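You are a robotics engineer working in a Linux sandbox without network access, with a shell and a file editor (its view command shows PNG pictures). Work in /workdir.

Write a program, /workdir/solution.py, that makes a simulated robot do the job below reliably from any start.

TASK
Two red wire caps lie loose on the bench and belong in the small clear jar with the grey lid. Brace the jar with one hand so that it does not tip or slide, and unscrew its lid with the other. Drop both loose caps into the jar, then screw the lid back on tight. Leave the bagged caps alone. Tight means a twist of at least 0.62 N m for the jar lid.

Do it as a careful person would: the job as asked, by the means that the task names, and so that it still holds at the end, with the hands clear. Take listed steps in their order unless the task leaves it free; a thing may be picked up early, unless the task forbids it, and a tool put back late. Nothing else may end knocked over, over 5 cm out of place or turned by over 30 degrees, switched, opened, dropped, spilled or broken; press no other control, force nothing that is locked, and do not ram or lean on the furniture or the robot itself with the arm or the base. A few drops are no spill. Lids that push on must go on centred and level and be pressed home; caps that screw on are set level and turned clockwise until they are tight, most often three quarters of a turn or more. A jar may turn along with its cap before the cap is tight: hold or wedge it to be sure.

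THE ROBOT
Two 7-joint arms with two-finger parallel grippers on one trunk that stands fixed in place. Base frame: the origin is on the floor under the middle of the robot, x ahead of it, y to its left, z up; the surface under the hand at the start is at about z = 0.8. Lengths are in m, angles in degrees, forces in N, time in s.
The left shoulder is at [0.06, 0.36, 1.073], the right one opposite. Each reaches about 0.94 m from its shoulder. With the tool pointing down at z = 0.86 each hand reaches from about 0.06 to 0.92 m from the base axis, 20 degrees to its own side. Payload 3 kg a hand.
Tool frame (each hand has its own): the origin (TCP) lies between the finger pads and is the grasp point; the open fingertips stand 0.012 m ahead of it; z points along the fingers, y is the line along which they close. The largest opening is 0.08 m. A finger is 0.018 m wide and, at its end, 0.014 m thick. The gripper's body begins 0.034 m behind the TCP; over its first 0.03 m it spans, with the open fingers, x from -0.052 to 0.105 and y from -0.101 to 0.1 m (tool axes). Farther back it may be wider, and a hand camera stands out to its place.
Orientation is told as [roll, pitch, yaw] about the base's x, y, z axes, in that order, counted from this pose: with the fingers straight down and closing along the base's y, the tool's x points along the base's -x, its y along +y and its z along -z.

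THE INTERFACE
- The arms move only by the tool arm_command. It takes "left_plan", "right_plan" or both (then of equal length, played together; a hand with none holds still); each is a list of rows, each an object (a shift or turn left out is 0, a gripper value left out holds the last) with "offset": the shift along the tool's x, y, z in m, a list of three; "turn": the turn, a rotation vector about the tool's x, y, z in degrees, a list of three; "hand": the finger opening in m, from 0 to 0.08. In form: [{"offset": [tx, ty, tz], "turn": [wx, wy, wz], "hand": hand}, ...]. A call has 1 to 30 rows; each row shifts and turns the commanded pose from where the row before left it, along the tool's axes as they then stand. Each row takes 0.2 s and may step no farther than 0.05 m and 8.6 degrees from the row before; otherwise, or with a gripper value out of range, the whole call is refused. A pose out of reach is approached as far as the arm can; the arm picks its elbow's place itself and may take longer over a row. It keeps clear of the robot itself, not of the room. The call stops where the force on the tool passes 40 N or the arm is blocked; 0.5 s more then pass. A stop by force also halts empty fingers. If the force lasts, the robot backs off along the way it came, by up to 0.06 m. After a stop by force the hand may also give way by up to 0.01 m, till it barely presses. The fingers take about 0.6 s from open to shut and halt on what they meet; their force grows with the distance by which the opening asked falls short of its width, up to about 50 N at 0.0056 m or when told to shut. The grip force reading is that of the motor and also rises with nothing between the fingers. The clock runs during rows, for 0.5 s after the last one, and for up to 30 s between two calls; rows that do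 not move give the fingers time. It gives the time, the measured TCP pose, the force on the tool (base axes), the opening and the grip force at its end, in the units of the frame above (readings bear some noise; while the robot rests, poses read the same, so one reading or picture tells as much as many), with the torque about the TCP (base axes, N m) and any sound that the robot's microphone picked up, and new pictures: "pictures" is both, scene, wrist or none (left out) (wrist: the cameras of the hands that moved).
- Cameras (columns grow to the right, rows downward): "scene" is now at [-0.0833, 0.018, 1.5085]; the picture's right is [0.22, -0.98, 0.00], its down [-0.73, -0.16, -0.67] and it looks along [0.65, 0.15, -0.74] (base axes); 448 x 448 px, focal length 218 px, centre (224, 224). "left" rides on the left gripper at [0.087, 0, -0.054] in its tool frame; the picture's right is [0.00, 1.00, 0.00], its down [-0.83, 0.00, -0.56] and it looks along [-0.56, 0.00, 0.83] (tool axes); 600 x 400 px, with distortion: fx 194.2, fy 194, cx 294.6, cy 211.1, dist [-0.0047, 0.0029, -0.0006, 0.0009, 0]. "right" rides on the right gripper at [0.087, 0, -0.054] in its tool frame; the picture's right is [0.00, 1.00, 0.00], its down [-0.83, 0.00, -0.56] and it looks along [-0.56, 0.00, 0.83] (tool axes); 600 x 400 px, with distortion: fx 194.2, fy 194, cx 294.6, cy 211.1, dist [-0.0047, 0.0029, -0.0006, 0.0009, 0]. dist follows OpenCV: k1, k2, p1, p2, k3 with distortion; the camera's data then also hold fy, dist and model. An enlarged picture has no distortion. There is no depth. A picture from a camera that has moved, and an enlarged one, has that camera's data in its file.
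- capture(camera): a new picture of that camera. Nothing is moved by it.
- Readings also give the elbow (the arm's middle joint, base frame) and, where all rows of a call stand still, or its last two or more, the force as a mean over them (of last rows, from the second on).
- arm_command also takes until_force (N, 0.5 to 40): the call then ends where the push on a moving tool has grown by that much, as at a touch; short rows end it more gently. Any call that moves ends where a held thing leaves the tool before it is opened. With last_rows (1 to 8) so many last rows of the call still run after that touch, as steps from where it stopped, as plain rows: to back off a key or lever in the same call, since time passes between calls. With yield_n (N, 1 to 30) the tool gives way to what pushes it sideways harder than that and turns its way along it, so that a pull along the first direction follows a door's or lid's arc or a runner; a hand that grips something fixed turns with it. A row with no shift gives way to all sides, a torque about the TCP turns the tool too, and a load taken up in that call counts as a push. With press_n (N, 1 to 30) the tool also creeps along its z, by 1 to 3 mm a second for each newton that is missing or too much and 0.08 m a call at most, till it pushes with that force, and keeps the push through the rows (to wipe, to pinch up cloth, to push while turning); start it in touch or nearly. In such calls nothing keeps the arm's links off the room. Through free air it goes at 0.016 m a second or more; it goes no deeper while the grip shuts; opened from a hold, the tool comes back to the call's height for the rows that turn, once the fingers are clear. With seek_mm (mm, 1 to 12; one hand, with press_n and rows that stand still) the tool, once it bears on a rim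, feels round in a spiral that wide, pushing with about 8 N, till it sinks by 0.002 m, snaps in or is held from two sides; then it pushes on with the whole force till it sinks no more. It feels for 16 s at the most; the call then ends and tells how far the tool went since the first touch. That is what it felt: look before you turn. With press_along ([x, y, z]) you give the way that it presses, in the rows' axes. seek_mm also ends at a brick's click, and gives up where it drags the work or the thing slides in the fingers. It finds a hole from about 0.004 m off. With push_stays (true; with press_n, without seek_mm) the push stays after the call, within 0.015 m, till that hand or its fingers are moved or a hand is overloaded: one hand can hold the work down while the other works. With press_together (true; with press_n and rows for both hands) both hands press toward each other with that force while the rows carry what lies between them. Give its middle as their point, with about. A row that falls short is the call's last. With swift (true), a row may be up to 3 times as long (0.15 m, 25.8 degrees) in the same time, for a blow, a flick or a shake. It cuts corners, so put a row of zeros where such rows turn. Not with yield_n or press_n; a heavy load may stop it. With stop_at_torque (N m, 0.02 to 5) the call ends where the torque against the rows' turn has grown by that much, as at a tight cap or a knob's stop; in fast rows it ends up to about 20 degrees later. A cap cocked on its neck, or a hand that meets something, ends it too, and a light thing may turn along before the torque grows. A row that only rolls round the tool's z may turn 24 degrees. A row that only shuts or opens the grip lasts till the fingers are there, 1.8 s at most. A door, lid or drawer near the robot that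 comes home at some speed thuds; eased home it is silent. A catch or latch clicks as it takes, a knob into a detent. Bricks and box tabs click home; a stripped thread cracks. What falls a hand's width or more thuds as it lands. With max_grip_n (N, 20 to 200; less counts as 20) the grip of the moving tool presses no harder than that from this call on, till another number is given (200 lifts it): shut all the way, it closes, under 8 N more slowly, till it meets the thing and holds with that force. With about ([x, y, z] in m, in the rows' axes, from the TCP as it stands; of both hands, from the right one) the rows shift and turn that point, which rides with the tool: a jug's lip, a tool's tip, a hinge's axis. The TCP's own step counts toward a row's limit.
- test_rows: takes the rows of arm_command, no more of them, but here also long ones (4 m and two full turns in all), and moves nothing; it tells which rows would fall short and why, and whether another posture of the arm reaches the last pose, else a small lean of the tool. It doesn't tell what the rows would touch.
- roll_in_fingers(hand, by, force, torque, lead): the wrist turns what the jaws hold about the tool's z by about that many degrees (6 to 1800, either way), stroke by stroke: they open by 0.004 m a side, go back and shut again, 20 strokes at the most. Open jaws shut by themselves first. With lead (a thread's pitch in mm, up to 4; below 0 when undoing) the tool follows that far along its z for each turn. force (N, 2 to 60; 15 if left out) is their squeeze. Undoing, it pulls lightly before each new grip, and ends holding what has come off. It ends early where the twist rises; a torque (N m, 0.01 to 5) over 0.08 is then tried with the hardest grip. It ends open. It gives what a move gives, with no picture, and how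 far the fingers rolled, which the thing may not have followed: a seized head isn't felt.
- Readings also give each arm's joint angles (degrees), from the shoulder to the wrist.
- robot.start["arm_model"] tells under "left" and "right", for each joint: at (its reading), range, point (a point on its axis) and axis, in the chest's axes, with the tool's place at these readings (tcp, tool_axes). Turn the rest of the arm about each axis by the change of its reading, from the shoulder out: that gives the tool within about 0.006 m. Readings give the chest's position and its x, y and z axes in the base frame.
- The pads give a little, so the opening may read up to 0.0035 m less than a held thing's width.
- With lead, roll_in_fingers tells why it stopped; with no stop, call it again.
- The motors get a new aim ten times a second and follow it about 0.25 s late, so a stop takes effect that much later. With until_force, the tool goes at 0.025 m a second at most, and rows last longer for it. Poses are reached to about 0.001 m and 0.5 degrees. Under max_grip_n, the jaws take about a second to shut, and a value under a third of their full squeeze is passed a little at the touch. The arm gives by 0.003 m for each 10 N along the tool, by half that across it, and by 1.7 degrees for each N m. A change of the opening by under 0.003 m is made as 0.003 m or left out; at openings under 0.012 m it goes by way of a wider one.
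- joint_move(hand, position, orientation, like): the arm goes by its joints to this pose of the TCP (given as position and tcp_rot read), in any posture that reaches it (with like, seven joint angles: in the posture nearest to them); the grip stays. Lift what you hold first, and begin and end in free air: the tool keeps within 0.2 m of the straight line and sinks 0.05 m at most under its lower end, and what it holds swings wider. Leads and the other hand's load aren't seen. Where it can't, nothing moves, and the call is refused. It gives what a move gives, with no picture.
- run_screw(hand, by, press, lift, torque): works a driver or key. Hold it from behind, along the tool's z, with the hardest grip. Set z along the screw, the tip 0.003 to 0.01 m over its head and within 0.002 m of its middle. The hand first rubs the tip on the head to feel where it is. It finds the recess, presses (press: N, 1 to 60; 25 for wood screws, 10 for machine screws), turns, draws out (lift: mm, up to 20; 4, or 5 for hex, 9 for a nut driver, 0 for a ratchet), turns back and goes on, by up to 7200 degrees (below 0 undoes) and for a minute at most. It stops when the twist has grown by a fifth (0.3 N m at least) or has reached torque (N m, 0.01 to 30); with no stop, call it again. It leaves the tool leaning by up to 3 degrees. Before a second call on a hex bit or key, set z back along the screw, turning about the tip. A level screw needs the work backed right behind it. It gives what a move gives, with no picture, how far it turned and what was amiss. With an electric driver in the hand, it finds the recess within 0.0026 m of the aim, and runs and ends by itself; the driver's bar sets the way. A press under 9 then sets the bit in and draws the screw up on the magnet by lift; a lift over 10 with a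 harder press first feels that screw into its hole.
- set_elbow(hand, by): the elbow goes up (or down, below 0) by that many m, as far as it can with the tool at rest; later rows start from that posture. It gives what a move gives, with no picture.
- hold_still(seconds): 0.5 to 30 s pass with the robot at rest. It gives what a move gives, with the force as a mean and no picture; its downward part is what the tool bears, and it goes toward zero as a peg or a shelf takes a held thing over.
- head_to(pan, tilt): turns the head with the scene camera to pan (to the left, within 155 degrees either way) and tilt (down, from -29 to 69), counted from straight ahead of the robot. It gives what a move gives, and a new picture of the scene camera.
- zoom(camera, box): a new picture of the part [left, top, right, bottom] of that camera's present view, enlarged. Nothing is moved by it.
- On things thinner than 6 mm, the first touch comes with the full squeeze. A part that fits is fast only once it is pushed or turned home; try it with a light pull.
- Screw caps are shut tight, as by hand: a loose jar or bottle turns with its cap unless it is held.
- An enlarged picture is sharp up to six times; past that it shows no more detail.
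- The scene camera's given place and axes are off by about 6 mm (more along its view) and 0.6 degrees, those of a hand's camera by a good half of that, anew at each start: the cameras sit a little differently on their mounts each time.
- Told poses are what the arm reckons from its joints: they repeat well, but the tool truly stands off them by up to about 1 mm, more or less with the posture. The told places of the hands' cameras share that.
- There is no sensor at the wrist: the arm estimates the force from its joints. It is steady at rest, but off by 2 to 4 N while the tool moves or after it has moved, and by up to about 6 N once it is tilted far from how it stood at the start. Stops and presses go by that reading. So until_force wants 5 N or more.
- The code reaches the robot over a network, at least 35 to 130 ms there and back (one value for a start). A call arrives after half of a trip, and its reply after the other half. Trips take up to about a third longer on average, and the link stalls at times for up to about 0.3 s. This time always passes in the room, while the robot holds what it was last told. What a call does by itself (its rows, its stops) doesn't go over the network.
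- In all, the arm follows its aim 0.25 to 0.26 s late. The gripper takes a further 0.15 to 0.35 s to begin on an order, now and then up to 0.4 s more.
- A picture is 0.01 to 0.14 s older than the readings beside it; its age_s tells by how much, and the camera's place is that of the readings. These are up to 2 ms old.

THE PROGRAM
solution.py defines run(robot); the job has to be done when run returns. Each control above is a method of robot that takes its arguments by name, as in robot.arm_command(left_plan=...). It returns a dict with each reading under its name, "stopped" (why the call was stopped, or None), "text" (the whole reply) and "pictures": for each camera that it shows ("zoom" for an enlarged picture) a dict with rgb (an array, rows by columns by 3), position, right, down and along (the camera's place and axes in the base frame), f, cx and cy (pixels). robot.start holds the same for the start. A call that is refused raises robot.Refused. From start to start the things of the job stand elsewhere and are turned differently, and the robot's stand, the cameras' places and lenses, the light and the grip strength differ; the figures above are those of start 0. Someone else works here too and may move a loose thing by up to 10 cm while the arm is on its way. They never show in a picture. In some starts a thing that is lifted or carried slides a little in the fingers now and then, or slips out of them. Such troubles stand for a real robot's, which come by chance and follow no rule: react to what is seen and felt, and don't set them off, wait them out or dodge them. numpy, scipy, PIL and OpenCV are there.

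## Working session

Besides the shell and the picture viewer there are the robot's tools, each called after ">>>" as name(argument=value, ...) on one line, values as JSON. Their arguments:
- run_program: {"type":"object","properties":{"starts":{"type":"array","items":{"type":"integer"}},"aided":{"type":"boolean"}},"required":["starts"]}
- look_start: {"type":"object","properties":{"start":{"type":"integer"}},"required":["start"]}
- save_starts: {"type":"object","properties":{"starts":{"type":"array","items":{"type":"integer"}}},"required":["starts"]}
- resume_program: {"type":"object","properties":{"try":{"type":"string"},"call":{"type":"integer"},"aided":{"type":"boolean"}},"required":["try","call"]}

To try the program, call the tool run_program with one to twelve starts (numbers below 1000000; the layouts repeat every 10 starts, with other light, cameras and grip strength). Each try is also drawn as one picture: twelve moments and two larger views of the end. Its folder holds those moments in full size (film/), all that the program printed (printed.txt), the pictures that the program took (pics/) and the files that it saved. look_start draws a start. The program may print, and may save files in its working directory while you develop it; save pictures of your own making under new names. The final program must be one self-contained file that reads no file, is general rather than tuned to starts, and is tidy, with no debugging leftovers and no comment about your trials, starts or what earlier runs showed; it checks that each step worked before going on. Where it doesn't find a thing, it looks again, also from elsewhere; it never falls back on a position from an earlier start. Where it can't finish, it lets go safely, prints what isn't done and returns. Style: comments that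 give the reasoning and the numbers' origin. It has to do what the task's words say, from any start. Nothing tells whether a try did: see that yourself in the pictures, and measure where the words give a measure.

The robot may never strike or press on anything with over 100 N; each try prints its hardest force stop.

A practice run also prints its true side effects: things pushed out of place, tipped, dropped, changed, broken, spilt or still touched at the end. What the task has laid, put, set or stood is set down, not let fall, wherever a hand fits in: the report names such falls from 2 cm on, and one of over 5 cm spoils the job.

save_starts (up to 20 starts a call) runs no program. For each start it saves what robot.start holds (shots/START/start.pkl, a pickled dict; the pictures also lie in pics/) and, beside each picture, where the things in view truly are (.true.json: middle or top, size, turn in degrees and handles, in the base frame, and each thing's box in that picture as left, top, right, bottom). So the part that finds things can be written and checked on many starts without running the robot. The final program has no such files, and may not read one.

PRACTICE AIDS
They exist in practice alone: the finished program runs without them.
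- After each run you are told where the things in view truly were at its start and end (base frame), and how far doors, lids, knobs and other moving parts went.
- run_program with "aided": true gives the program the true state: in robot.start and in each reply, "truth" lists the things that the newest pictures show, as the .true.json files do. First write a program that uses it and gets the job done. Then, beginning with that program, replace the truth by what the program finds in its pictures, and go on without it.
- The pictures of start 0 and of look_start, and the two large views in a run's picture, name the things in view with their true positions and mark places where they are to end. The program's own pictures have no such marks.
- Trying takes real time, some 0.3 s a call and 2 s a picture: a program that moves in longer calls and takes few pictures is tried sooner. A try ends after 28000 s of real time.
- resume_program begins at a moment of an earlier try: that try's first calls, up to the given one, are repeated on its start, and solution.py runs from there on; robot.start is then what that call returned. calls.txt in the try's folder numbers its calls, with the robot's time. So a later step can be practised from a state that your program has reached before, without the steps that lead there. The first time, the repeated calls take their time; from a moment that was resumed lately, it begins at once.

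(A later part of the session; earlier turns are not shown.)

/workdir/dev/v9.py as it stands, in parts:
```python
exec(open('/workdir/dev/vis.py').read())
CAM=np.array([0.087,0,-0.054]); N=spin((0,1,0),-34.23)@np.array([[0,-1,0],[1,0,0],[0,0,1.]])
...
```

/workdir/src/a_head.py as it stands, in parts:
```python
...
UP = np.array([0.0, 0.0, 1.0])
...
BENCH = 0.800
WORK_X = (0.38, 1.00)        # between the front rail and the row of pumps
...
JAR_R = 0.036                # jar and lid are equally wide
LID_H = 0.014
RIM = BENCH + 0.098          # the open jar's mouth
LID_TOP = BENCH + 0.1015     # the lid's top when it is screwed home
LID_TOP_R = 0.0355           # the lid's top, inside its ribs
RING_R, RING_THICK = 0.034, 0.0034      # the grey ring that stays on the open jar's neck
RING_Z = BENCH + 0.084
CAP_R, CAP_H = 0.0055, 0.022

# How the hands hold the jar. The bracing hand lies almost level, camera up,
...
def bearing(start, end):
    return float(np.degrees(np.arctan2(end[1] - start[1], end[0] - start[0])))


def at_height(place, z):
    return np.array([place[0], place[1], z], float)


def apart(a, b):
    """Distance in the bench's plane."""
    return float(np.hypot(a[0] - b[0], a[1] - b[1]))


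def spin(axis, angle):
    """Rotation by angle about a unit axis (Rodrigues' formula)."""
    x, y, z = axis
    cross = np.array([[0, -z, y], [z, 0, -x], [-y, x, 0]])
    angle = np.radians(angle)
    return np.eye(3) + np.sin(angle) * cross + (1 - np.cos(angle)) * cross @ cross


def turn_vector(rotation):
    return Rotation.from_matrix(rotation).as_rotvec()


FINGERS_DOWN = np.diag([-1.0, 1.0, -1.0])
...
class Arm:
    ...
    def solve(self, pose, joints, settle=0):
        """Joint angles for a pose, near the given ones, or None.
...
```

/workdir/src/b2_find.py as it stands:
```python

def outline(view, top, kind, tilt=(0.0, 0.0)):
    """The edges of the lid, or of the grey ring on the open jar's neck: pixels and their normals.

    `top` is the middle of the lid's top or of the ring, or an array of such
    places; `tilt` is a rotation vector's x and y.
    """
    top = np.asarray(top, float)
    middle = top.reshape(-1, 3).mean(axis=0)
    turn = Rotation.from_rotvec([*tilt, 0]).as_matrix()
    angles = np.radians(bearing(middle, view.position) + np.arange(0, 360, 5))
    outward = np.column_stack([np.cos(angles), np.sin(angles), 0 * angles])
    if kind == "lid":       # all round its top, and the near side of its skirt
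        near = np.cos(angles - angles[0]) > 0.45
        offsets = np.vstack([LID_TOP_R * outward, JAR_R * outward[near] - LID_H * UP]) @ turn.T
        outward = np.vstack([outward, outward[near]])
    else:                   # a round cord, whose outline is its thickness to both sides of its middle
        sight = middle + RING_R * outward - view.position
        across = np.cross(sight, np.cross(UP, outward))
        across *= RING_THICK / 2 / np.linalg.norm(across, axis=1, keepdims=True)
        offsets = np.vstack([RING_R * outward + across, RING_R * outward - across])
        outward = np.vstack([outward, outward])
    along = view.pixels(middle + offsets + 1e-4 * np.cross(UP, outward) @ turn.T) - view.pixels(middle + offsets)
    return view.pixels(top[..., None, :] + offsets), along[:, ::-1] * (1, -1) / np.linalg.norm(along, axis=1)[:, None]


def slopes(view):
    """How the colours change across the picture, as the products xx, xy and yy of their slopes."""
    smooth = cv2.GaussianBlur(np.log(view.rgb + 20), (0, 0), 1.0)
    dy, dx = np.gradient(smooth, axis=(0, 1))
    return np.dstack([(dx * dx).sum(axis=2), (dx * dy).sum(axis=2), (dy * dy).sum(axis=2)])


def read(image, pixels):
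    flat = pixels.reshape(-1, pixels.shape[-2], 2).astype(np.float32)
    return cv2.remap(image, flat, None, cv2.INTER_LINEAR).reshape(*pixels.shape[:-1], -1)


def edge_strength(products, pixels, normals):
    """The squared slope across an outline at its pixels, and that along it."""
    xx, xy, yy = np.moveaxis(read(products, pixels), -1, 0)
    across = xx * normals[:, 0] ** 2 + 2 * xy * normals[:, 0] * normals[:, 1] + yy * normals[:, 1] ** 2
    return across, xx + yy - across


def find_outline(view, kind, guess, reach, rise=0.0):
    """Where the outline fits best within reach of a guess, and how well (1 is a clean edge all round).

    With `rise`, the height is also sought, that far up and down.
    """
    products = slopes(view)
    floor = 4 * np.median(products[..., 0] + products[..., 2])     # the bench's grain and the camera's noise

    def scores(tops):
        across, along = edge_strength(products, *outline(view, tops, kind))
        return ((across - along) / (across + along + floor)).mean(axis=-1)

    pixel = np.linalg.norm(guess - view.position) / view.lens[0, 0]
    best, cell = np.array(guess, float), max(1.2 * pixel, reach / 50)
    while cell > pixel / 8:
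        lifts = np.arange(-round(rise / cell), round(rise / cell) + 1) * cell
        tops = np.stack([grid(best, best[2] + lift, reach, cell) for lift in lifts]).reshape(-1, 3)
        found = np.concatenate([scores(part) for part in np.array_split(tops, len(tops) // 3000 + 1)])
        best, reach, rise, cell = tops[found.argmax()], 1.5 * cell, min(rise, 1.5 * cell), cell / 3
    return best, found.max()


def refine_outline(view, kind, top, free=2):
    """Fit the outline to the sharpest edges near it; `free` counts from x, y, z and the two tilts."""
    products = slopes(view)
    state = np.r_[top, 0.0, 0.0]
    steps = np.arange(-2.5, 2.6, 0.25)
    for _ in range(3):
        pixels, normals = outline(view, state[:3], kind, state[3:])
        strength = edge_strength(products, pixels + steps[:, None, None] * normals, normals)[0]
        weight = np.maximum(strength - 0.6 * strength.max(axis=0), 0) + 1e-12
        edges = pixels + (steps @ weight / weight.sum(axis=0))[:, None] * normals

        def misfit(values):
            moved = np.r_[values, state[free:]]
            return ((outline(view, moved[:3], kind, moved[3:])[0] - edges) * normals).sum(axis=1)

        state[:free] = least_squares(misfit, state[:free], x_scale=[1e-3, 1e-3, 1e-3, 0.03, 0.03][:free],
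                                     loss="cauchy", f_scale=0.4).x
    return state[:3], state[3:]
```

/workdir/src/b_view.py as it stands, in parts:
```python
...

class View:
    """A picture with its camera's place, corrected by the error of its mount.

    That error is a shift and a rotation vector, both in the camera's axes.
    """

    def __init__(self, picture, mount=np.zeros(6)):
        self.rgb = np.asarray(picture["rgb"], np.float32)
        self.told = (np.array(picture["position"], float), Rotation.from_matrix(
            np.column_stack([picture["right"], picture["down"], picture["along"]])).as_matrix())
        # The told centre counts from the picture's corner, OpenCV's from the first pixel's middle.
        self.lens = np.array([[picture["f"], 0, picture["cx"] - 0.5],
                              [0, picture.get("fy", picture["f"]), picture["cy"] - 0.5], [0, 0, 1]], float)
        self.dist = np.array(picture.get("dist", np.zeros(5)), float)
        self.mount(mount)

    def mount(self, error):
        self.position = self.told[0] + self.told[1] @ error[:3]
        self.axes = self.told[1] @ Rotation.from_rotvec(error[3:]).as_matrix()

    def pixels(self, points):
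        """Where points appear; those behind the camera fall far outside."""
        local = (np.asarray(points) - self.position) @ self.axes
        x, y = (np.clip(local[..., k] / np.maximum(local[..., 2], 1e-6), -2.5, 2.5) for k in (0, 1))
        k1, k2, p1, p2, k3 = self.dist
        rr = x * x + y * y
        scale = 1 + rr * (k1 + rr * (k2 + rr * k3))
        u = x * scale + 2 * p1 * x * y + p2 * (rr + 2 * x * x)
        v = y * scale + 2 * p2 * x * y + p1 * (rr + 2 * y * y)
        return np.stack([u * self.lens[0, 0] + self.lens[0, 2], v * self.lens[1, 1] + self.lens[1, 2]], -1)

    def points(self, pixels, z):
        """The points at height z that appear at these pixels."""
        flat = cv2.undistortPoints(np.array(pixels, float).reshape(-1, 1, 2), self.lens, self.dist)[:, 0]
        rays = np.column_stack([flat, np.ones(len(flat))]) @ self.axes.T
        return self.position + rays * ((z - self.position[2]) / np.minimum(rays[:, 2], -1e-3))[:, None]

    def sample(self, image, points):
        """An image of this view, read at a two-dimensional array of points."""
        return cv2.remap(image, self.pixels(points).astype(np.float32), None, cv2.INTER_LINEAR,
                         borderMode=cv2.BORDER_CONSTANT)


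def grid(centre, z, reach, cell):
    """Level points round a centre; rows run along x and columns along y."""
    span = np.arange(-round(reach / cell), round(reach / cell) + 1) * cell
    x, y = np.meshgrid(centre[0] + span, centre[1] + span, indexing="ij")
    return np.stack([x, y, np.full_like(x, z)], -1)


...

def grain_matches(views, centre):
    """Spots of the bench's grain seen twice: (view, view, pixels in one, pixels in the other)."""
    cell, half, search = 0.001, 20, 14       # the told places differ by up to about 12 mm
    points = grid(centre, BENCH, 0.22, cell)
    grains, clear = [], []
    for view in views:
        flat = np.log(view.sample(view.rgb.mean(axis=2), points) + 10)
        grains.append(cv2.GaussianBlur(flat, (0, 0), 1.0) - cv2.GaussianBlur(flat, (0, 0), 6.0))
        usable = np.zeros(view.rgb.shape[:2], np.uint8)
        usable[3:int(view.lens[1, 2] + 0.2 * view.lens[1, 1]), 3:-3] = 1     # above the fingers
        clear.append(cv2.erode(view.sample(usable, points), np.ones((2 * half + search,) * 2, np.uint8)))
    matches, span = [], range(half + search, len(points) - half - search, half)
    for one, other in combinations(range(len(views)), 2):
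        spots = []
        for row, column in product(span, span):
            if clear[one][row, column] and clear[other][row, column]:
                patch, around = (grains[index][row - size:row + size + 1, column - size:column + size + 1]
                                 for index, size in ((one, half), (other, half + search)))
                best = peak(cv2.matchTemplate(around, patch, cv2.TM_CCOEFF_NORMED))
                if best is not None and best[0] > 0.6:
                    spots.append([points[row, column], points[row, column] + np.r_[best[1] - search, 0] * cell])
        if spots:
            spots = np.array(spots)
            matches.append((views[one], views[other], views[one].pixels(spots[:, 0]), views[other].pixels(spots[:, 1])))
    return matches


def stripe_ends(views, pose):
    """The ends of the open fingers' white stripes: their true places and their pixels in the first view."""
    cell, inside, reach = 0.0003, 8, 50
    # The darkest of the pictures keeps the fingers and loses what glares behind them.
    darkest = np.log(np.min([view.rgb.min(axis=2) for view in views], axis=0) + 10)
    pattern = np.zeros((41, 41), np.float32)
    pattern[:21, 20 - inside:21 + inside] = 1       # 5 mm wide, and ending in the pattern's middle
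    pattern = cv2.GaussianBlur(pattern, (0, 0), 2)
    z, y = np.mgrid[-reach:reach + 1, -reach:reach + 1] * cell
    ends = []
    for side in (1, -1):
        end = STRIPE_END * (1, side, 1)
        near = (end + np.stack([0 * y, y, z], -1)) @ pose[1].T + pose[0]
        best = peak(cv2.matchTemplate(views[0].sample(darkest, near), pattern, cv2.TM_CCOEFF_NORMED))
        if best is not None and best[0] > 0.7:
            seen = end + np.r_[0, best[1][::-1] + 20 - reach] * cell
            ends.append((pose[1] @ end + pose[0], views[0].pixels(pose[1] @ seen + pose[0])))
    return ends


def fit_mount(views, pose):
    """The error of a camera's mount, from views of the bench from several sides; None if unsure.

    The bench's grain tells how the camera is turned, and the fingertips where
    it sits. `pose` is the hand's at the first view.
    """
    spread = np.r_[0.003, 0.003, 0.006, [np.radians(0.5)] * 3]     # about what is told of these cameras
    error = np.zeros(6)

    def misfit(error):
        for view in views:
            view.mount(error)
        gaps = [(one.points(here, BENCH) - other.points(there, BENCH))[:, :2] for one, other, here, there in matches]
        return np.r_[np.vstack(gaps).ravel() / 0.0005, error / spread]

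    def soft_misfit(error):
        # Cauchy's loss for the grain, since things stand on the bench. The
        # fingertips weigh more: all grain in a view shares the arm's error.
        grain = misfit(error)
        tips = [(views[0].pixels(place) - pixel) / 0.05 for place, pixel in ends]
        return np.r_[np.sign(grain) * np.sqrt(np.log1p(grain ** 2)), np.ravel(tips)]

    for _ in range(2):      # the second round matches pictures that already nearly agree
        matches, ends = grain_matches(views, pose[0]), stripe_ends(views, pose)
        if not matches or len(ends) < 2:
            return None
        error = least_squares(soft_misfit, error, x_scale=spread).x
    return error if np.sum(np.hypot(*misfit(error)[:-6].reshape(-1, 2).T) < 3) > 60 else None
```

```bash
cd /workdir && python - <<'E'
s=open('src/b_view.py').read()
i=s.index('class View'); j=s.index('    def pixels')
s=s[:i]+'''class View:
    """A hand camera's picture, with the camera's place.

    That place is reckoned from the hand's pose and the camera's mount on it: a
    shift and a rotation vector in the tool's axes.
    """

    def __init__(self, picture, pose, mount):
        self.rgb = np.asarray(picture["rgb"], np.float32)
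        self.pose = pose
        # The told centre counts from the picture's corner, OpenCV's from the first pixel's middle.
        self.lens = np.array([[picture["f"], 0, picture["cx"] - 0.5],
                              [0, picture.get("fy", picture["f"]), picture["cy"] - 0.5], [0, 0, 1]], float)
        self.dist = np.array(picture.get("dist", np.zeros(5)), float)
        self.mount(mount)

    def mount(self, mount):
        self.position = self.pose[0] + self.pose[1] @ mount[:3]
        self.axes = self.pose[1] @ Rotation.from_rotvec(mount[3:]).as_matrix()

'''+s[j:]
s=s.replace('''def grid(''','''def told_mount(picture, pose):
    axes = np.column_stack([picture["right"], picture["down"], picture["along"]])
    return np.r_[(picture["position"] - pose[0]) @ pose[1], turn_vector(pose[1].T @ axes)]


def grid(''',1)
s=s.replace('''def grain_matches(views, centre):''','''def grain_matches(views):''').replace("grid(centre, BENCH, 0.22, cell)","grid(views[0].pose[0], BENCH, 0.22, cell)")
s=s.replace('''def stripe_ends(views, pose):''','''def stripe_ends(views):''').replace('''    cell, inside, reach = 0.0003, 8, 50
''','''    cell, inside, reach, pose = 0.0003, 8, 55, views[0].pose
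''')
i=s.index('def fit_mount')
s=s[:i]+'''def fit_mount(views, told):
    """A camera's true mount, from views of the bench from several sides; None if unsure.

    The bench's grain tells how the camera is turned, the fingertips where it sits.
    """
    spread = np.r_[[0.005] * 3, [np.radians(0.4)] * 3]     # about how far off the told mount is
    mount = told

    def gaps(mount):
        for view in views:
            view.mount(mount)
        return np.vstack([one.points(here, BENCH) - other.points(there, BENCH) for one, other, here, there in matches])

    def misfit(mount):
        # Cauchy's loss for the grain, since things stand on the bench. The
        # fingertips weigh more: all grain in a view shares the arm's error.
        grain = gaps(mount)[:, :2].ravel() / 0.0005
        tips = [(views[0].pixels(place) - pixel) / 0.05 for place, pixel in ends]
        return np.r_[np.sign(grain) * np.sqrt(np.log1p(grain ** 2)), np.ravel(tips), (mount - told) / spread]

    for _ in range(2):      # the second round matches pictures that already nearly agree
        matches, ends = grain_matches(views), stripe_ends(views)
        if not matches or len(ends) < 2:
            return None
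        mount = least_squares(misfit, mount, x_scale=spread).x
    return mount if np.sum(np.linalg.norm(gaps(mount), axis=1) < 0.0015) > 60 else None
'''
open('src/b_view.py','w').write(s)
E
cat > dev/vis.py <<'E'
import sys,pickle,time,os,glob
exec(''.join(open('/workdir/src/'+f).read() for f in('a_head.py','b_view.py','b2_find.py')))
np.set_printoptions(precision=2,suppress=True,linewidth=200)
RUNS=['008_start0']+[f'009_start{s}' for s in (1,3,7,8,9,20,24,26)]
def load(run): return pickle.load(open(f'/workdir/runs/{run}/rec.pkl','rb'))
def pose(r,h=None):
    h=h or r['hand']; rd=r['read']
    return np.array(rd[h+'_position']),Rotation.from_euler('xyz',rd[h+'_tcp_rot'],degrees=True).as_matrix()@FINGERS_DOWN
def mounts(run,R=None,fresh=False):
    f=f'/workdir/runs/{run}/mounts2.pkl'
    if os.path.exists(f) and not fresh: return pickle.load(open(f,'rb'))
    R=R or load(run); M={}
    for h,k in (('left',0),('right',4)):
        t=told_mount(R[k]['pic'],pose(R[k]))
        M[h]=fit_mount([View(r['pic'],pose(r),t) for r in R[k:k+4]],t)
    pickle.dump(M,open(f,'wb')); return M
def view(r,M): return View(r['pic'],pose(r),M[r['hand']])
def tr(r,name): return [t for t in r['truth'] if t['name']==name]
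E
cat > dev/v10.py <<'E'
exec(open('/workdir/dev/vis.py').read())
STRIPE_END=np.array([0.009,0.052,0.0097])
cams=[]
for run in RUNS:
    R=load(run); M=mounts(run,R,True)
    for h,k in (('left',0),('right',4)):
        V=[view(r,M) for r in R[k:k+4]]; ms=grain_matches(V); ends=stripe_ends(V); obs=[]
        for i,r in enumerate(R):
            tag=r['tag']
            if r['hand']!=h or tag not in('brace','braced','mouth','filled','lid'): continue
            v=view(r,M)
            if tag=='lid': kind='lid'; c=at_height(tr(r,'jar lid')[0]['centre'],BENCH+LID_H)
            elif r['open']: continue
            else: kind='lid'; c=at_height(tr(r,'jar lid')[0]['centre'],LID_TOP)
            p,s=find_outline(v,kind,c,0.008,0.003); p,_=refine_outline(v,kind,p,3)
            px,n=outline(v,p,kind); px=px[:72]; n=n[:72]; steps=np.arange(-2.5,2.6,.25)
            st=edge_strength(slopes(v),px+steps[:,None,None]*n,n)[0]; w=np.maximum(st-.6*st.max(0),0)+1e-12
            e=px+(steps@w/w.sum(0))[:,None]*n
            v.rgb=None; obs.append((v,c,e,tag))
        for v in V: v.rgb=None
        cams.append((V,[(a,b,p[::4],q[::4]) for a,b,p,q in ms],[q for p,q in ends],obs,M[h]))
def cam_res(cam,m,g):
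    V,ms,ends,obs,_=cam
    for v in V: v.mount(m)
    gr=np.vstack([a.points(p,BENCH)-b.points(q,BENCH) for a,b,p,q in ms])[:,:2].ravel()/0.0005
    P,Q=V[0].pose
    tips=np.ravel([(V[0].pixels(P+Q@(g[:3]*(1,s,1)))-q)/0.1 for s,q in zip((1,-1),ends)])
    out=[np.sign(gr)*np.sqrt(np.log1p(gr**2)),tips]
    for v,c,e,tag in obs:
        v.mount(m); d=(np.hypot(*(v.points(e,c[2]+g[4+(tag=='lid')])-c)[:,:2].T)-g[3])/0.0006
        out.append(0.6*np.sign(d)*np.sqrt(np.log1p(d**2)))
    return np.concatenate(out)
g=np.r_[STRIPE_END,0.0355,0,0]; ms=[c[4].copy() for c in cams]
for it in range(8):
    H=np.zeros((6,6)); b=np.zeros(6); keep=[]
    for c,m in zip(cams,ms):
        r0=cam_res(c,m,g); x=np.r_[m,g]
        J=np.array([(cam_res(c,(x+d)[:6],(x+d)[6:])-r0)/1e-6 for d in np.eye(12)*1e-6]).T
        A=J.T@J; gg=J.T@r0; Ai=np.linalg.inv(A[:6,:6]); H+=A[6:,6:]-A[6:,:6]@Ai@A[:6,6:]; b+=gg[6:]-A[6:,:6]@Ai@gg[:6]; keep.append((Ai,A[:6,6:],gg[:6]))
    dg=-np.linalg.solve(H,b); g+=dg
    for m,(Ai,B,gg) in zip(ms,keep): m-=Ai@(gg+B@dg)
    print(g*1000,np.sqrt(np.diag(np.linalg.inv(H)))*1000)
print(np.mean(ms,0)*[1e3,1e3,1e3,57.3,57.3,57.3],np.std(ms,0)*[1e3,1e3,1e3,57.3,57.3,57.3])
E
python dev/v10.py
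```

```text
[ 8.85 51.94  9.69 35.72 -0.07 -0.26] [0.63 0.42 0.5  0.04 0.05 0.06]
[ 8.78 51.95  9.71 35.78 -0.11 -0.36] [0.6  0.4  0.48 0.03 0.04 0.06]
[ 8.81 51.91  9.67 35.8  -0.12 -0.4 ] [0.6  0.4  0.48 0.03 0.04 0.06]
[ 8.85 51.88  9.63 35.81 -0.12 -0.43] [0.6  0.4  0.48 0.03 0.04 0.06]
[ 8.89 51.85  9.61 35.81 -0.12 -0.44] [0.61 0.4  0.48 0.03 0.04 0.06]
[ 8.91 51.84  9.59 35.81 -0.12 -0.45] [0.61 0.4  0.48 0.03 0.04 0.06]
[ 8.92 51.83  9.58 35.81 -0.12 -0.45] [0.61 0.4  0.48 0.03 0.04 0.06]
[ 8.93 51.82  9.57 35.82 -0.12 -0.45] [0.61 0.4  0.48 0.03 0.04 0.06]
[ 86.62  -0.09 -53.16 -26.68 -26.72  87.15] [3.05 1.99 3.43 0.19 0.25 0.24]
```

```bash
cd /workdir && sed -i 's/^STRIPE_END = .*/STRIPE_END = np.array([0.009, 0.0518, 0.0096])/; s/^LID_TOP_R = 0.0355 /LID_TOP_R = 0.0358 /; s/^LID_H = 0.014/LID_H = 0.0135/' src/a_head.py && cat > dev/v11.py <<'E'
exec(open('/workdir/dev/vis.py').read())
# mean radial/height edge maps of the ring: unwrap picture round the ring and average
ims=[]
for run in RUNS:
    R=load(run); M=mounts(run,R,True)
    if run in RUNS[:1]+RUNS[4:5]:
      row=[]
      for tag,n in (('braced',-1),('brace',-1),('mouth',0)):
        r=[r for r in R if r['tag']==tag and r['open']][n]; v=view(r,M)
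        c=at_height(tr(r,'plastic jar')[0]['centre'],RING_Z)
        p=v.pixels(c); s=v.lens[0,0]*0.05/((c-v.position)@v.axes[:,2]); W=600
        A=np.array([[2*s/W,0,p[0]-s],[0,2*s/W,p[1]-s]])
        im=np.clip(cv2.warpAffine(v.rgb,A,(W,W),flags=cv2.INTER_CUBIC|cv2.WARP_INVERSE_MAP)*1.7,0,255).astype(np.uint8)[...,::-1].copy()
        for q in (outline(v,c,'ring')[0]-p+s)*W/2/s: cv2.circle(im,tuple(np.round(q).astype(int)),1,(0,255,0),-1)
        row.append(im)
      ims.append(np.hstack(row))
cv2.imwrite('dev/o.png',np.vstack(ims))
E
python dev/v11.py
```

```text
(no output)
```

View /workdir/dev/o.png

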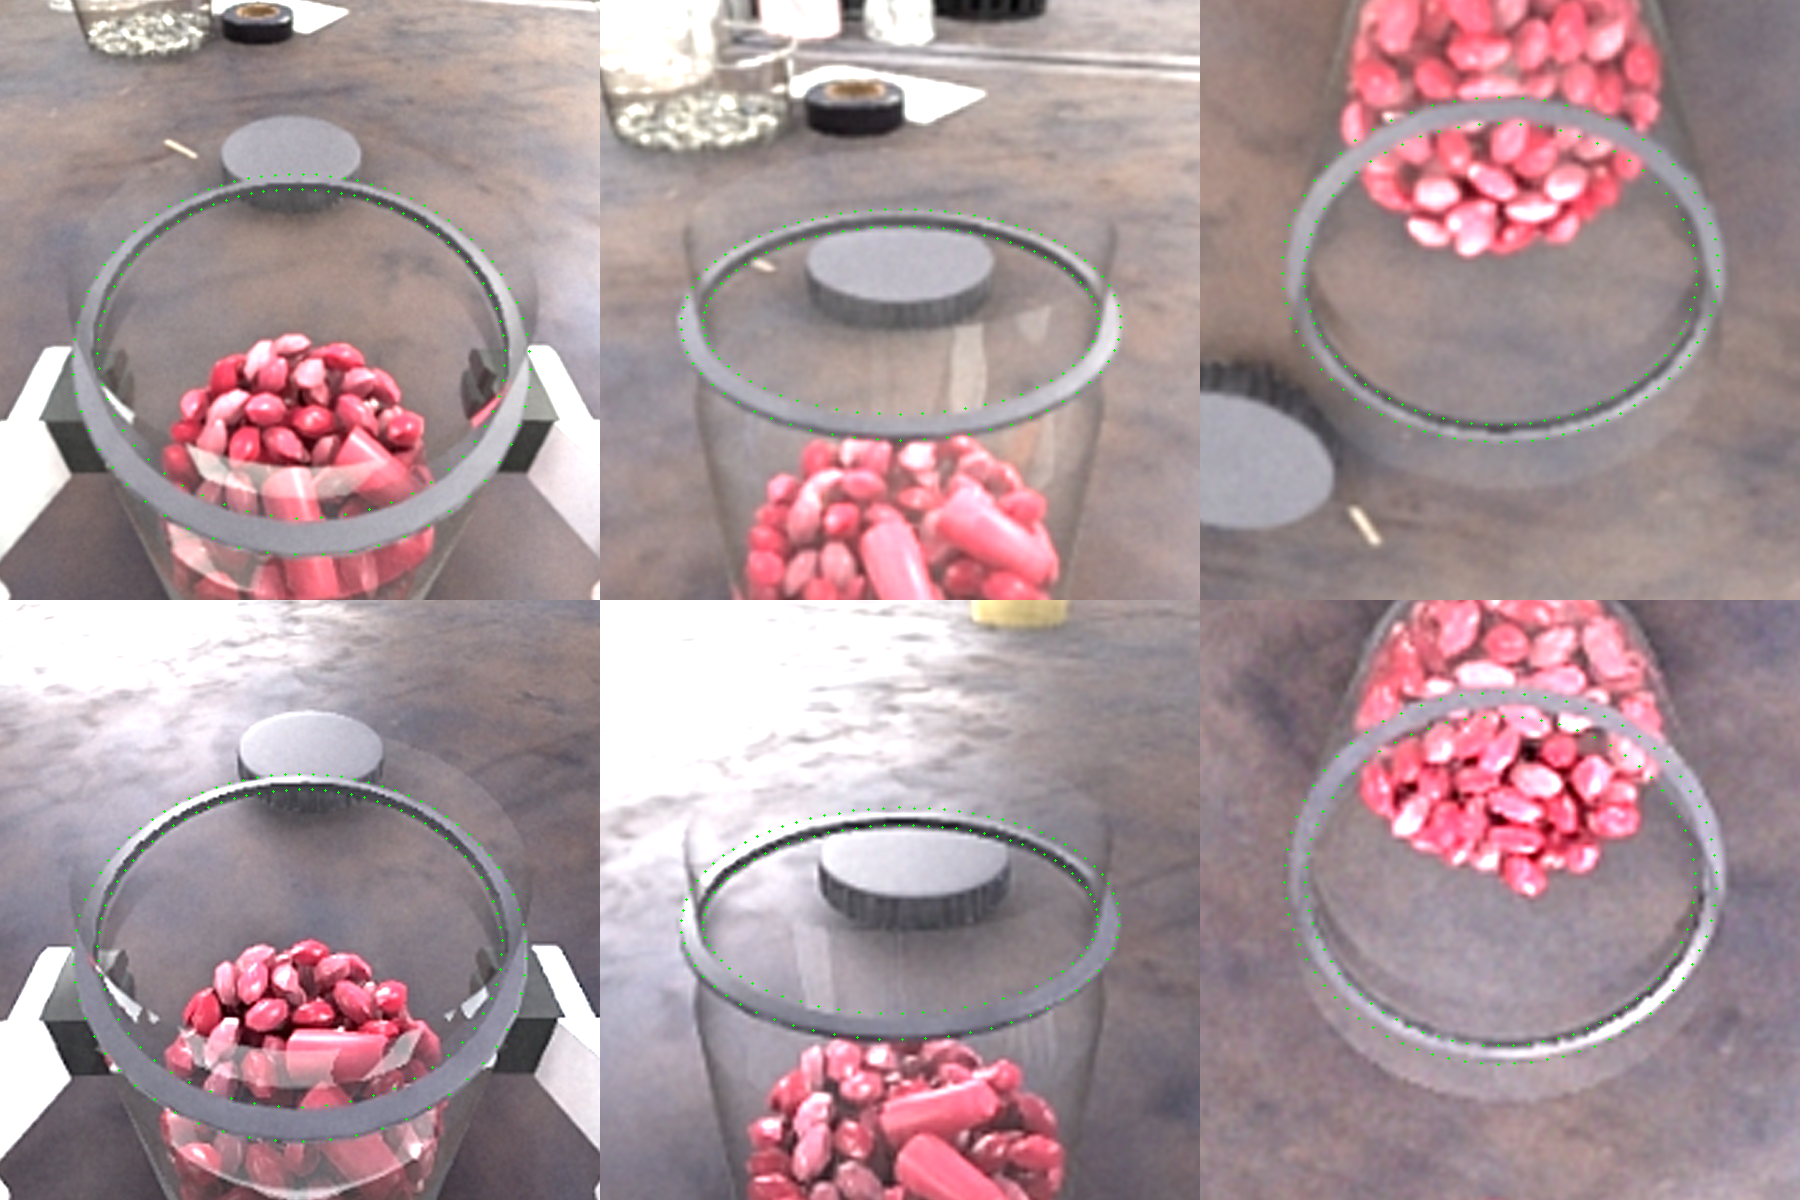

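```bash
cd /workdir && python - <<'E'
s=open('src/b2_find.py').read()
i=s.index('def outline'); j=s.index('def slopes')
s=s[:i]+'''def outline(view, shape, middle, tilt=(0.0, 0.0)):
    """The pixels of a shape's circles and their normals, for one place or for an array of places.

    `tilt` is a rotation vector's x and y.
    """
    middle = np.asarray(middle, float)
    centre = middle.reshape(-1, 3).mean(axis=0)
    facing = bearing(centre, view.position)
    rings = []
    for radius, height, arc in shape:
        angles = np.radians(facing + np.arange(-arc / 2, arc / 2, 5) + 2.5)
        rings.append(np.column_stack([radius * np.cos(angles), radius * np.sin(angles), height + 0 * angles]))
    offsets = np.vstack(rings)
    turn = Rotation.from_rotvec([*tilt, 0]).as_matrix()
    along = view.pixels(centre + offsets @ (turn @ spin(UP, 0.1)).T) - view.pixels(centre + offsets @ turn.T)
    normals = along[:, ::-1] * (1, -1) / (np.linalg.norm(along, axis=1, keepdims=True) + 1e-12)
    return view.pixels(middle[..., None, :] + offsets @ turn.T), normals


'''+s[j:]
s=s.replace('outline(view, tops, kind)','outline(view, shape, tops)').replace('def find_outline(view, kind,','def find_outline(view, shape,').replace('def refine_outline(view, kind,','def refine_outline(view, shape,')
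s=s.replace('outline(view, state[:3], kind, state[3:])','outline(view, shape, state[:3], state[3:])').replace('outline(view, moved[:3], kind, moved[3:])','outline(view, shape, moved[:3], moved[3:])')
open('src/b2_find.py','w').write(s)
s=open('src/a_head.py').read()
i=s.index('LID_TOP_R'); j=s.index('CAP_R, CAP_H')
s=s[:i]+s[j:]
s=s.replace('''CAP_R, CAP_H = 0.0055, 0.022
''','''RING_Z = BENCH + 0.084        # the grey ring that stays on the open jar's neck
CAP_R, CAP_H = 0.0055, 0.022

# What shows of these in a picture, as circles: radius, height, and the degrees
# of them that face the camera. The lid is placed by its top.
LID = ((0.0358, 0.0, 360), (JAR_R, -LID_H, 120))
RING = ((0.0330, 0.0012, 360), (0.0355, -0.0012, 360))
''')
open('src/a_head.py','w').write(s)
E
cat > dev/v12.py <<'E'
exec(open('/workdir/dev/vis.py').read())
from scipy.optimize import minimize
D=[];L=[]
for run in RUNS:
    R=load(run); M=mounts(run,R)
    for r in R:
        if r['tag'] in('braced','brace','mouth','filled','lid'):
            v=view(r,M); pr=slopes(v); v.rgb=None; fl=4*np.median(pr[...,0]+pr[...,2])
            if r['tag']=='lid': L.append((v,pr,fl,at_height(tr(r,'jar lid')[0]['centre'],BENCH+LID_H)))
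            elif r['open']: D.append((v,pr,fl,at_height(tr(r,'plastic jar')[0]['centre'],RING_Z)))
            else: L.append((v,pr,fl,at_height(tr(r,'jar lid')[0]['centre'],LID_TOP)))
def sc(D,shape):
    t=0
    for v,pr,fl,c in D:
        a,b=edge_strength(pr,*outline(v,shape,c)); t+=np.mean((a-b)/(a+b+fl*4))
    return t/len(D)
for D_,x0,arc in ((D,[33,1.2],360),(D,[35.5,-1.2],360),(D,[35.5,-1.2],180),(D,[33,1.2],180),(L,[36,0],360),(L,[36,-13.5],120)):
    s=minimize(lambda x:-sc(D_,[(x[0]/1e3,x[1]/1e3,arc)]),x0,method='Nelder-Mead',options=dict(xatol=.03,fatol=1e-4,initial_simplex=np.array(x0)+[[0,0],[.4,0],[0,.4]])); print(x0,arc,s.x,-s.fun)
E
python dev/v12.py
```

```text
[33, 1.2] 360 [32.86  0.6 ] 0.5887112450729312
[35.5, -1.2] 360 [35.39 -1.5 ] 0.5434592881990805
[35.5, -1.2] 180 [35.75  0.24] 0.5219946049158188
[33, 1.2] 180 [32.85  0.42] 0.4697505330812528
[36, 0] 360 [35.67 -0.05] 0.685534237666658
[36, -13.5] 120 [ 35.75 -17.41] 0.5798958096223933
```

```bash
cd /workdir && sed -i 's/^RING = .*/RING = ((0.0329, 0.0006, 360), (0.0354, -0.0015, 360))/; s/^LID = .*/LID = ((0.0357, 0.0, 360), (JAR_R, -LID_H, 120))/' src/a_head.py && cat > dev/v5.py <<'E'
exec(open('/workdir/dev/vis.py').read())
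from collections import defaultdict
S=defaultdict(list)
rng=np.random.default_rng(0)
if len(sys.argv)>1: LID=LID[:1]
for run in RUNS:
    R=load(run); M=mounts(run,R); nb=0; nl=0
    for i,r in enumerate(R):
        tag=r['tag']
        if tag not in('brace','braced','mouth','filled','lid','closed','survey'): continue
        if tag=='brace': tag+=str(nb%3); nb+=1
        if tag=='lid': tag+=str(nl%2); nl+=1
        v=view(r,M)
        try:
          if tag.startswith('lid'): kind='lid'; c=at_height(tr(r,'jar lid')[0]['centre'],BENCH+LID_H)
          elif r['open']: kind='ring'; c=at_height(tr(r,'plastic jar')[0]['centre'],RING_Z)
          else: kind='lid'; c=at_height(tr(r,'jar lid')[0]['centre'],LID_TOP)
        except IndexError: continue
        sh=LID if kind=='lid' else RING
        t=time.process_time()
        p,s=find_outline(v,sh,c+np.r_[rng.uniform(-.01,.01,2),0],0.03)
        q,_=refine_outline(v,sh,p); t=time.process_time()-t
        q3,_=refine_outline(v,sh,p,3)
        s2=find_outline(v,sh,c+np.cross(UP,(c-v.position)/np.linalg.norm(c-v.position))*0.11,0.03)[1]
        f=at_height(c-v.position,0); f/=np.linalg.norm(f); B=np.array([f,np.cross(UP,f),UP])
        e=np.r_[s,s2,(B@(p-c))[:2]*1000,(B@(q-c))[:2]*1000,B@(q3-c)*1000]
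        S[kind,tag].append(e)
        if np.abs(e[2:6]).max()>2.5 and tag!='survey': print(run,i,kind,tag,e)
for k,v in S.items():
    v=np.array(v); print(k,len(v),'min',v[:,0].min().round(2),'maxfalse',v[:,1].max().round(2),'mean',v.mean(0),'sd',v.std(0)[2:])
E
(python dev/v5.py 1 > /tmp/a.txt &) ; python dev/v5.py; sleep 3; echo; grep lid /tmp/a.txt
```

```text
008_start0 32 ring brace0 [ 0.42  0.18 -1.27  2.93 -3.17  0.86  3.5   0.63 -7.15]
008_start0 42 lid closed [ 0.28  0.26 27.86  8.48 28.24  8.41 27.96  8.24  0.72]
009_start1 11 lid brace1 [ 0.87  0.14 -2.71 -0.05 -1.69  0.08 -1.68  0.08 -0.01]
009_start1 38 ring brace0 [ 0.44  0.17  0.97 -2.7   3.25 -1.64  2.59 -1.54  0.1 ]
009_start3 34 ring brace0 [ 0.35  0.13  1.76 -3.    1.01 -0.49  5.51 -1.09 -4.37]
009_start7 34 ring brace0 [  0.49   0.14 -38.44  -5.69 -38.49  -5.99 -30.12  -6.26 -15.35]
009_start8 34 ring brace0 [ 0.56  0.18  3.4   2.16  3.42 -1.13  3.88 -1.11 -0.56]
009_start9 34 ring brace0 [ 0.31  0.13  1.6  -2.99  1.63 -2.02 -2.36 -3.26  5.41]
009_start20 38 ring brace0 [0.42 0.18 1.27 0.72 2.65 0.94 0.5  0.84 2.36]
009_start24 38 ring brace0 [ 0.51  0.21 -2.17  0.27 -3.3   0.53 -4.97  0.5   1.91]
009_start26 34 ring brace0 [ 0.4   0.21  3.22 -0.11  1.03  0.09  1.53  0.11 -0.83]
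009_start26 36 ring brace2 [ 0.7   0.18  2.91 -0.96  1.57 -0.03  0.46  0.07  0.82]
('lid', 'survey') 36 min 0.12 maxfalse 0.27 mean [ 0.71  0.16 -3.87  0.64 -2.36  0.75 -9.06  0.75  4.05] sd [ 6.02  4.14  6.88  3.99 17.06  4.47  7.68]
('lid', 'brace0') 9 min 0.78 maxfalse 0.18 mean [ 0.82  0.13 -0.61  0.21 -0.08  0.3  -0.96  0.24  1.03] sd [0.76 0.25 0.73 0.24 1.47 0.28 1.38]
('lid', 'brace1') 9 min 0.74 maxfalse 0.24 mean [ 0.8   0.18 -0.67  0.01 -0.24 -0.05 -0.66 -0.04  0.37] sd [1.1  0.51 0.76 0.22 0.72 0.18 0.41]
('lid', 'brace2') 9 min 0.63 maxfalse 0.36 mean [ 0.76  0.29 -0.41  0.   -0.51 -0.02 -0.94 -0.02  0.24] sd [0.88 0.42 0.93 0.3  0.69 0.38 0.21]
('lid', 'braced') 9 min 0.71 maxfalse 0.32 mean [ 0.74  0.22  0.38  0.02  0.08 -0.02  0.2  -0.01 -0.12] sd [0.21 0.38 0.22 0.34 0.28 0.29 0.23]
('ring', 'braced') 18 min 0.78 maxfalse 0.32 mean [0.83 0.23 0.2  0.01 0.36 0.04 0.31 0.04 0.08] sd [0.34 0.23 0.37 0.26 0.42 0.27 0.27]
('ring', 'survey') 76 min 0.17 maxfalse 0.63 mean [0.36 0.25 4.26 2.77 2.79 2.94 1.79 1.59 3.03] sd [16.12 16.64 16.59 16.51 51.37 17.46 23.62]
('ring', 'mouth') 18 min 0.7 maxfalse 0.3 mean [ 0.78  0.15 -0.42  0.58 -0.5   0.47 -0.29  0.49 -0.32] sd [0.48 0.55 0.57 0.51 0.45 0.52 0.54]
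('ring', 'filled') 18 min 0.7 maxfalse 0.29 mean [ 0.78  0.14 -0.36  0.33 -0.45  0.2  -0.14  0.23 -0.45] sd [0.48 0.49 0.53 0.47 0.36 0.49 0.42]
('ring', 'brace0') 9 min 0.31 maxfalse 0.21 mean [ 0.43  0.17 -3.3  -0.93 -3.55 -0.99 -2.22 -1.24 -2.05] sd [12.54  2.66 12.57  2.04 10.33  2.16  5.85]
('ring', 'brace1') 9 min 0.68 maxfalse 0.27 mean [ 0.71  0.18  0.78  0.39  0.46  0.42 -0.35  0.4   0.62] sd [0.69 0.6  0.8  0.51 0.85 0.44 0.55]
('ring', 'brace2') 9 min 0.7 maxfalse 0.31 mean [ 0.75  0.22  0.58  0.1  -0.01  0.16  0.21  0.17 -0.16] sd [1.12 0.48 0.74 0.35 0.46 0.34 0.42]
('lid', 'lid0') 9 min 0.77 maxfalse 0.17 mean [ 0.83  0.13 -0.41 -0.07 -0.14  0.12 -0.44  0.12  0.45] sd [0.65 0.71 0.77 0.47 0.76 0.47 0.29]
('lid', 'lid1') 9 min 0.78 maxfalse 0.24 mean [ 0.83  0.14 -0.44 -0.01 -0.23  0.06 -0.51  0.05  0.28] sd [0.57 0.35 0.75 0.41 0.69 0.42 0.32]
('lid', 'closed') 9 min 0.28 maxfalse 0.29 mean [0.68 0.24 3.39 0.75 3.18 0.77 3.17 0.78 0.17] sd [8.66 2.74 8.86 2.72 8.77 2.65 0.34]

008_start0 42 lid closed [ 0.37  0.32 28.19  8.44 28.41  8.24 27.37  7.76  0.72]
('lid', 'survey') 36 min 0.11 maxfalse 0.37 mean [ 0.77  0.2   0.57  2.03  0.37  1.98 -2.22  1.81  1.59] sd [ 4.09  8.67  5.5   8.94 14.65  8.15  7.13]
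('lid', 'brace0') 9 min 0.8 maxfalse 0.22 mean [ 0.87  0.17  0.21  0.31  0.05  0.32 -0.11  0.31  0.21] sd [0.92 0.25 0.74 0.25 0.69 0.25 0.73]
('lid', 'brace1') 9 min 0.84 maxfalse 0.29 mean [ 0.87  0.22  0.16 -0.03 -0.13 -0.04 -0.39 -0.03  0.23] sd [1.12 0.34 0.78 0.21 0.75 0.17 0.39]
('lid', 'brace2') 9 min 0.62 maxfalse 0.37 mean [ 0.79  0.3   0.17 -0.14 -0.17  0.01 -0.08  0.02 -0.05] sd [1.27 0.39 1.07 0.38 1.21 0.34 0.3 ]
('lid', 'braced') 9 min 0.79 maxfalse 0.41 mean [ 0.82  0.24  0.46 -0.03  0.14 -0.03  0.26  0.01 -0.13] sd [0.26 0.34 0.25 0.36 0.24 0.29 0.22]
('lid', 'lid0') 9 min 0.93 maxfalse 0.24 mean [ 0.95  0.15 -0.04  0.09 -0.22  0.13 -0.57  0.13  0.56] sd [0.81 0.52 0.79 0.49 0.8  0.48 0.31]
('lid', 'lid1') 9 min 0.89 maxfalse 0.28 mean [ 0.94  0.17 -0.1   0.1  -0.41  0.07 -0.75  0.05  0.38] sd [0.73 0.38 0.76 0.41 0.74 0.42 0.31]
('lid', 'closed') 9 min 0.37 maxfalse 0.38 mean [0.78 0.26 3.59 0.73 3.35 0.71 3.14 0.74 0.15] sd [8.7  2.75 8.87 2.68 8.57 2.49 0.34]
```

```bash
cd /workdir && cat > dev/v13.py <<'E'
exec(open('/workdir/dev/vis.py').read())
def redness(view):
    rgb=cv2.GaussianBlur(view.rgb,(0,0),0.7)
    bench=view.sample(view.rgb,grid((0.65,0.1),BENCH,0.2,0.005)).reshape(-1,3); bench=np.median(bench[bench.sum(1)>0],0)
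    L=np.log(rgb+8); b=np.log(bench+8)
    return (L[...,0]-L[...,1])-(b[0]-b[1]),L,bench
rows=[]
for run in RUNS:
    R=load(run); M=mounts(run,R)
    for i,r in enumerate(R):
        if r['tag'] not in('survey','cap') and i>7: continue
        v=view(r,M); red,L,bench=redness(v)
        n,lab,st,cen=cv2.connectedComponentsWithStats((red>0.3).astype(np.uint8))
        for k in range(1,n):
            if st[k,4]<3: continue
            p=v.points(cen[k],BENCH+0.01)[0]
            if not(WORK_X[0]<p[0]<WORK_X[1] and -0.6<p[1]<0.8): continue
            m=lab==k; loc=(p-v.position)@v.axes; d=np.linalg.norm(loc); px=(loc[2]/v.lens[0,0])**2*loc[2]/d*1e6
            ys,xs=np.nonzero(cv2.dilate(m.astype(np.uint8),np.ones((3,3))))
            rg=v.rgb[ys,xs]; ex=rg[:,0]-rg[:,1]*bench[0]/bench[1]
            pk=np.percentile(ex,90)
            what='other'; e=[0,0]
            for t in r['truth']:
                c=np.array(t['centre'])
                if t['name']=='plastic jar':
                    q=v.points(cen[k],BENCH+0.017)[0]
                    if apart(q,c)<0.05: what='jar'; e=(q-c)[:2]*1000
                elif t['name']=='wire cap' and what=='other' and apart(p,c)<0.012: what='cap'; e=(p-c)[:2]*1000
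            col=v.rgb[m][np.argsort(-red[m])[:max(2,m.sum()//3)]].mean(0)
            rows.append((what,run,i,d,m.sum(),m.sum()*px,(ex>pk/2).sum()*px,red[m].max(),np.log(col[2]/col[1])-np.log(bench[2]/bench[1]),*e,*p[:2]))
pickle.dump(rows,open('/tmp/rows.pkl','wb'))
for w in('cap','jar','other'):
  for lo,hi in((0,.22),(.22,.35),(.35,.5),(.5,.7),(.7,2)):
    a=np.array([x[3:] for x in rows if x[0]==w and lo<=x[3]<hi and (w!='other' or -0.42<x[-1]<0.65) and (w!='jar' or x[5]>300)])
    if len(a): print(w,lo,hi,len(a),' | '.join(f"{n} {np.percentile(a[:,k],[0,5,50,95,100])}" for k,n in((2,'A'),(3,'A2'),(4,'red'),(5,'b/g'))), 'err',np.percentile(np.hypot(a[:,6],a[:,7]),[50,95,100]))
E
python dev/v13.py
```

```text
cap 0 0.22 47 A [145.09 203.86 230.12 259.19 267.49] | A2 [106.56 149.14 173.81 203.12 217.97] | red [0.83 0.87 0.9  0.95 0.97] | b/g [0.18 0.19 0.21 0.23 0.24] err [0.72 2.25 5.14]
cap 0.22 0.35 56 A [146.4  178.3  246.04 274.32 303.91] | A2 [ 92.64 119.47 170.41 207.59 215.43] | red [0.74 0.81 0.86 0.91 0.94] | b/g [0.17 0.17 0.2  0.22 0.23] err [0.73 1.7  2.4 ]
cap 0.35 0.5 63 A [165.48 196.82 292.33 334.76 337.38] | A2 [133.93 140.48 201.49 229.13 233.39] | red [0.71 0.72 0.82 0.91 0.97] | b/g [0.14 0.15 0.18 0.22 0.23] err [1.39 3.08 9.87]
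cap 0.5 0.7 49 A [143.94 184.93 291.12 342.9  354.57] | A2 [167.03 183.45 229.01 257.34 259.58] | red [0.57 0.62 0.74 0.88 0.9 ] | b/g [0.1  0.12 0.15 0.21 0.22] err [1.77 4.21 8.48]
cap 0.7 2 32 A [149.49 153.04 282.27 327.14 332.87] | A2 [138.2  208.76 238.97 273.59 288.06] | red [0.47 0.53 0.68 0.77 0.8 ] | b/g [0.06 0.09 0.15 0.19 0.2 ] err [ 1.53  5.09 10.44]
jar 0 0.22 2 A [2728.71 2754.24 2984.03 3213.81 3239.34] | A2 [2370.22 2398.87 2656.72 2914.56 2943.21] | red [0.77 0.77 0.8  0.83 0.83] | b/g [0.12 0.12 0.12 0.13 0.13] err [3.58 4.24 4.31]
jar 0.22 0.35 23 A [ 644.59  887.08 2475.49 2962.56 3101.93] | A2 [ 666.49  898.52 2184.32 2780.54 2910.37] | red [0.62 0.66 0.74 0.82 0.84] | b/g [0.08 0.08 0.11 0.13 0.14] err [ 8.52 21.45 23.12]
jar 0.35 0.5 72 A [ 774.45 1229.49 3034.07 3292.22 3440.78] | A2 [ 694.89 1144.62 3023.28 3180.41 3264.89] | red [0.62 0.64 0.73 0.81 0.82] | b/g [0.1  0.1  0.11 0.14 0.15] err [ 2.24 21.36 29.37]
jar 0.5 0.7 84 A [2121.37 2267.95 2804.29 3175.88 3243.12] | A2 [2385.72 2527.93 2838.06 3070.67 3141.92] | red [0.51 0.58 0.67 0.73 0.77] | b/g [0.08 0.09 0.11 0.13 0.14] err [2.04 5.09 8.14]
other 0 0.22 3 A [27.55 28.44 36.42 37.06 37.13] | A2 [21.33 21.82 26.18 29.57 29.94] | red [0.69 0.7  0.76 0.78 0.78] | b/g [0.01 0.01 0.05 0.15 0.16] err [0. 0. 0.]
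other 0.22 0.35 7 A [ 9.06 12.89 30.83 49.02 55.46] | A2 [15.86 17.29 28.18 50.21 54.23] | red [0.44 0.47 0.55 0.74 0.77] | b/g [-0.01 -0.    0.01  0.05  0.06] err [0. 0. 0.]
other 0.35 0.5 60 A [ 3.72 11.43 32.97 50.65 87.1 ] | A2 [ 5.58 18.66 35.15 60.63 76.21] | red [0.31 0.33 0.51 0.66 0.82] | b/g [-0.03 -0.02  0.    0.03  0.18] err [0. 0. 0.]
other 0.5 0.7 48 A [  7.85  10.27  20.95  84.35 196.69] | A2 [ 10.46  26.36  40.34 118.48 190.73] | red [0.33 0.34 0.4  0.63 0.87] | b/g [-0.04 -0.03 -0.01  0.08  0.22] err [0. 0. 0.]
other 0.7 2 12 A [ 18.18  28.66  58.94 130.23 147.29] | A2 [ 59.08  63.19 128.52 139.65 139.69] | red [0.32 0.32 0.35 0.8  0.83] | b/g [-0.03 -0.03  0.01  0.2   0.2 ] err [0. 0. 0.]
```

```bash
cd /workdir && cat > dev/v14.py <<'E'
exec(open('/workdir/dev/vis.py').read())
rows=[]
x,y=np.meshgrid(np.arange(1.15,0.3,-0.002),np.arange(0.9,-0.85,-0.002),indexing='ij'); P=np.stack([x,y,0*x+BENCH],-1)
for run in ['009_start1','009_start24','009_start26']:
    R=load(run); M=mounts(run,R); row=[]
    for i in (8,9):
        v=view(R[i],M); im=np.clip(v.sample(v.rgb,P)*1.4,0,255).astype(np.uint8)[...,::-1].copy()
        for xx in np.arange(.4,1.11,.1): im[int((1.15-xx)/.002),::4]=(0,255,0)
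        for yy in (-.6,-.5,-.4,0,.5,.6,.7): im[::4,int((.9-yy)/.002)]=(0,255,255)
        row.append(im)
    rows.append(np.hstack(row))
cv2.imwrite('dev/o.png',np.vstack(rows))
E
python dev/v14.py; python - <<'E'
import json,glob
from collections import defaultdict
import numpy as np
D=defaultdict(list)
for s in range(10):
    seen=set()
    for f in glob.glob(f'/workdir/shots/{s}/pics/*.true.json'):
        d=json.load(open(f)); d=d if isinstance(d,list) else d.get('things',d)
        for t in d:
            k=(t['name'],tuple(t['centre']))
            if k not in seen: seen.add(k); D[t['name']].append((s,*t['centre'][:2]))
for k,v in D.items(): print(k,v)
E
```

```text
plastic jar [(0, 0.663, -0.162), (1, 0.763, -0.117), (2, 0.857, -0.044), (3, 0.53, -0.042), (4, 0.465, 0.017), (5, 0.557, -0.05), (6, 0.56, -0.21), (7, 0.76, 0.103), (8, 0.698, 0.015), (9, 0.551, -0.059)]
wire cap [(0, 0.544, 0.478), (0, 0.747, 0.234), (1, 0.679, 0.259), (1, 0.75, 0.31), (2, 0.641, 0.358), (2, 0.719, -0.038), (3, 0.613, 0.215), (3, 0.659, 0.3), (4, 0.627, 0.116), (4, 0.719, 0.089), (5, 0.638, 0.232), (5, 0.826, 0.193), (6, 0.779, 0.171), (6, 0.793, -0.019), (7, 0.65, 0.321), (7, 0.578, 0.175), (8, 0.49, 0.134), (8, 0.654, 0.378), (9, 0.777, 0.163), (9, 0.563, 0.063)]
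jar lid [(0, 0.663, -0.162), (1, 0.763, -0.117), (2, 0.857, -0.044), (3, 0.53, -0.042), (4, 0.465, 0.017), (5, 0.557, -0.05), (6, 0.56, -0.21), (7, 0.76, 0.103), (8, 0.698, 0.015), (9, 0.551, -0.059)]
cord hank [(3, 1.01, 0.273), (3, 1.013, 0.397), (4, 0.954, 0.165), (4, 0.96, 0.273), (4, 0.968, -0.283), (4, 0.955, 0.055), (4, 0.955, -0.158), (4, 0.965, -0.451), (4, 0.963, 0.397), (4, 0.954, -0.051), (5, 0.955, -0.208), (5, 0.968, -0.333), (5, 0.954, -0.101), (5, 0.96, 0.223), (5, 0.963, 0.347), (5, 0.954, 0.115), (5, 0.955, 0.005), (6, 1.004, 0.165), (6, 1.005, 0.055), (6, 1.01, 0.273), (6, 1.004, -0.051)]
sleeve snip [(4, 0.717, -0.371)]
tape roll [(4, 0.732, -0.57)]
nut tub [(4, 0.818, -0.537)]
```

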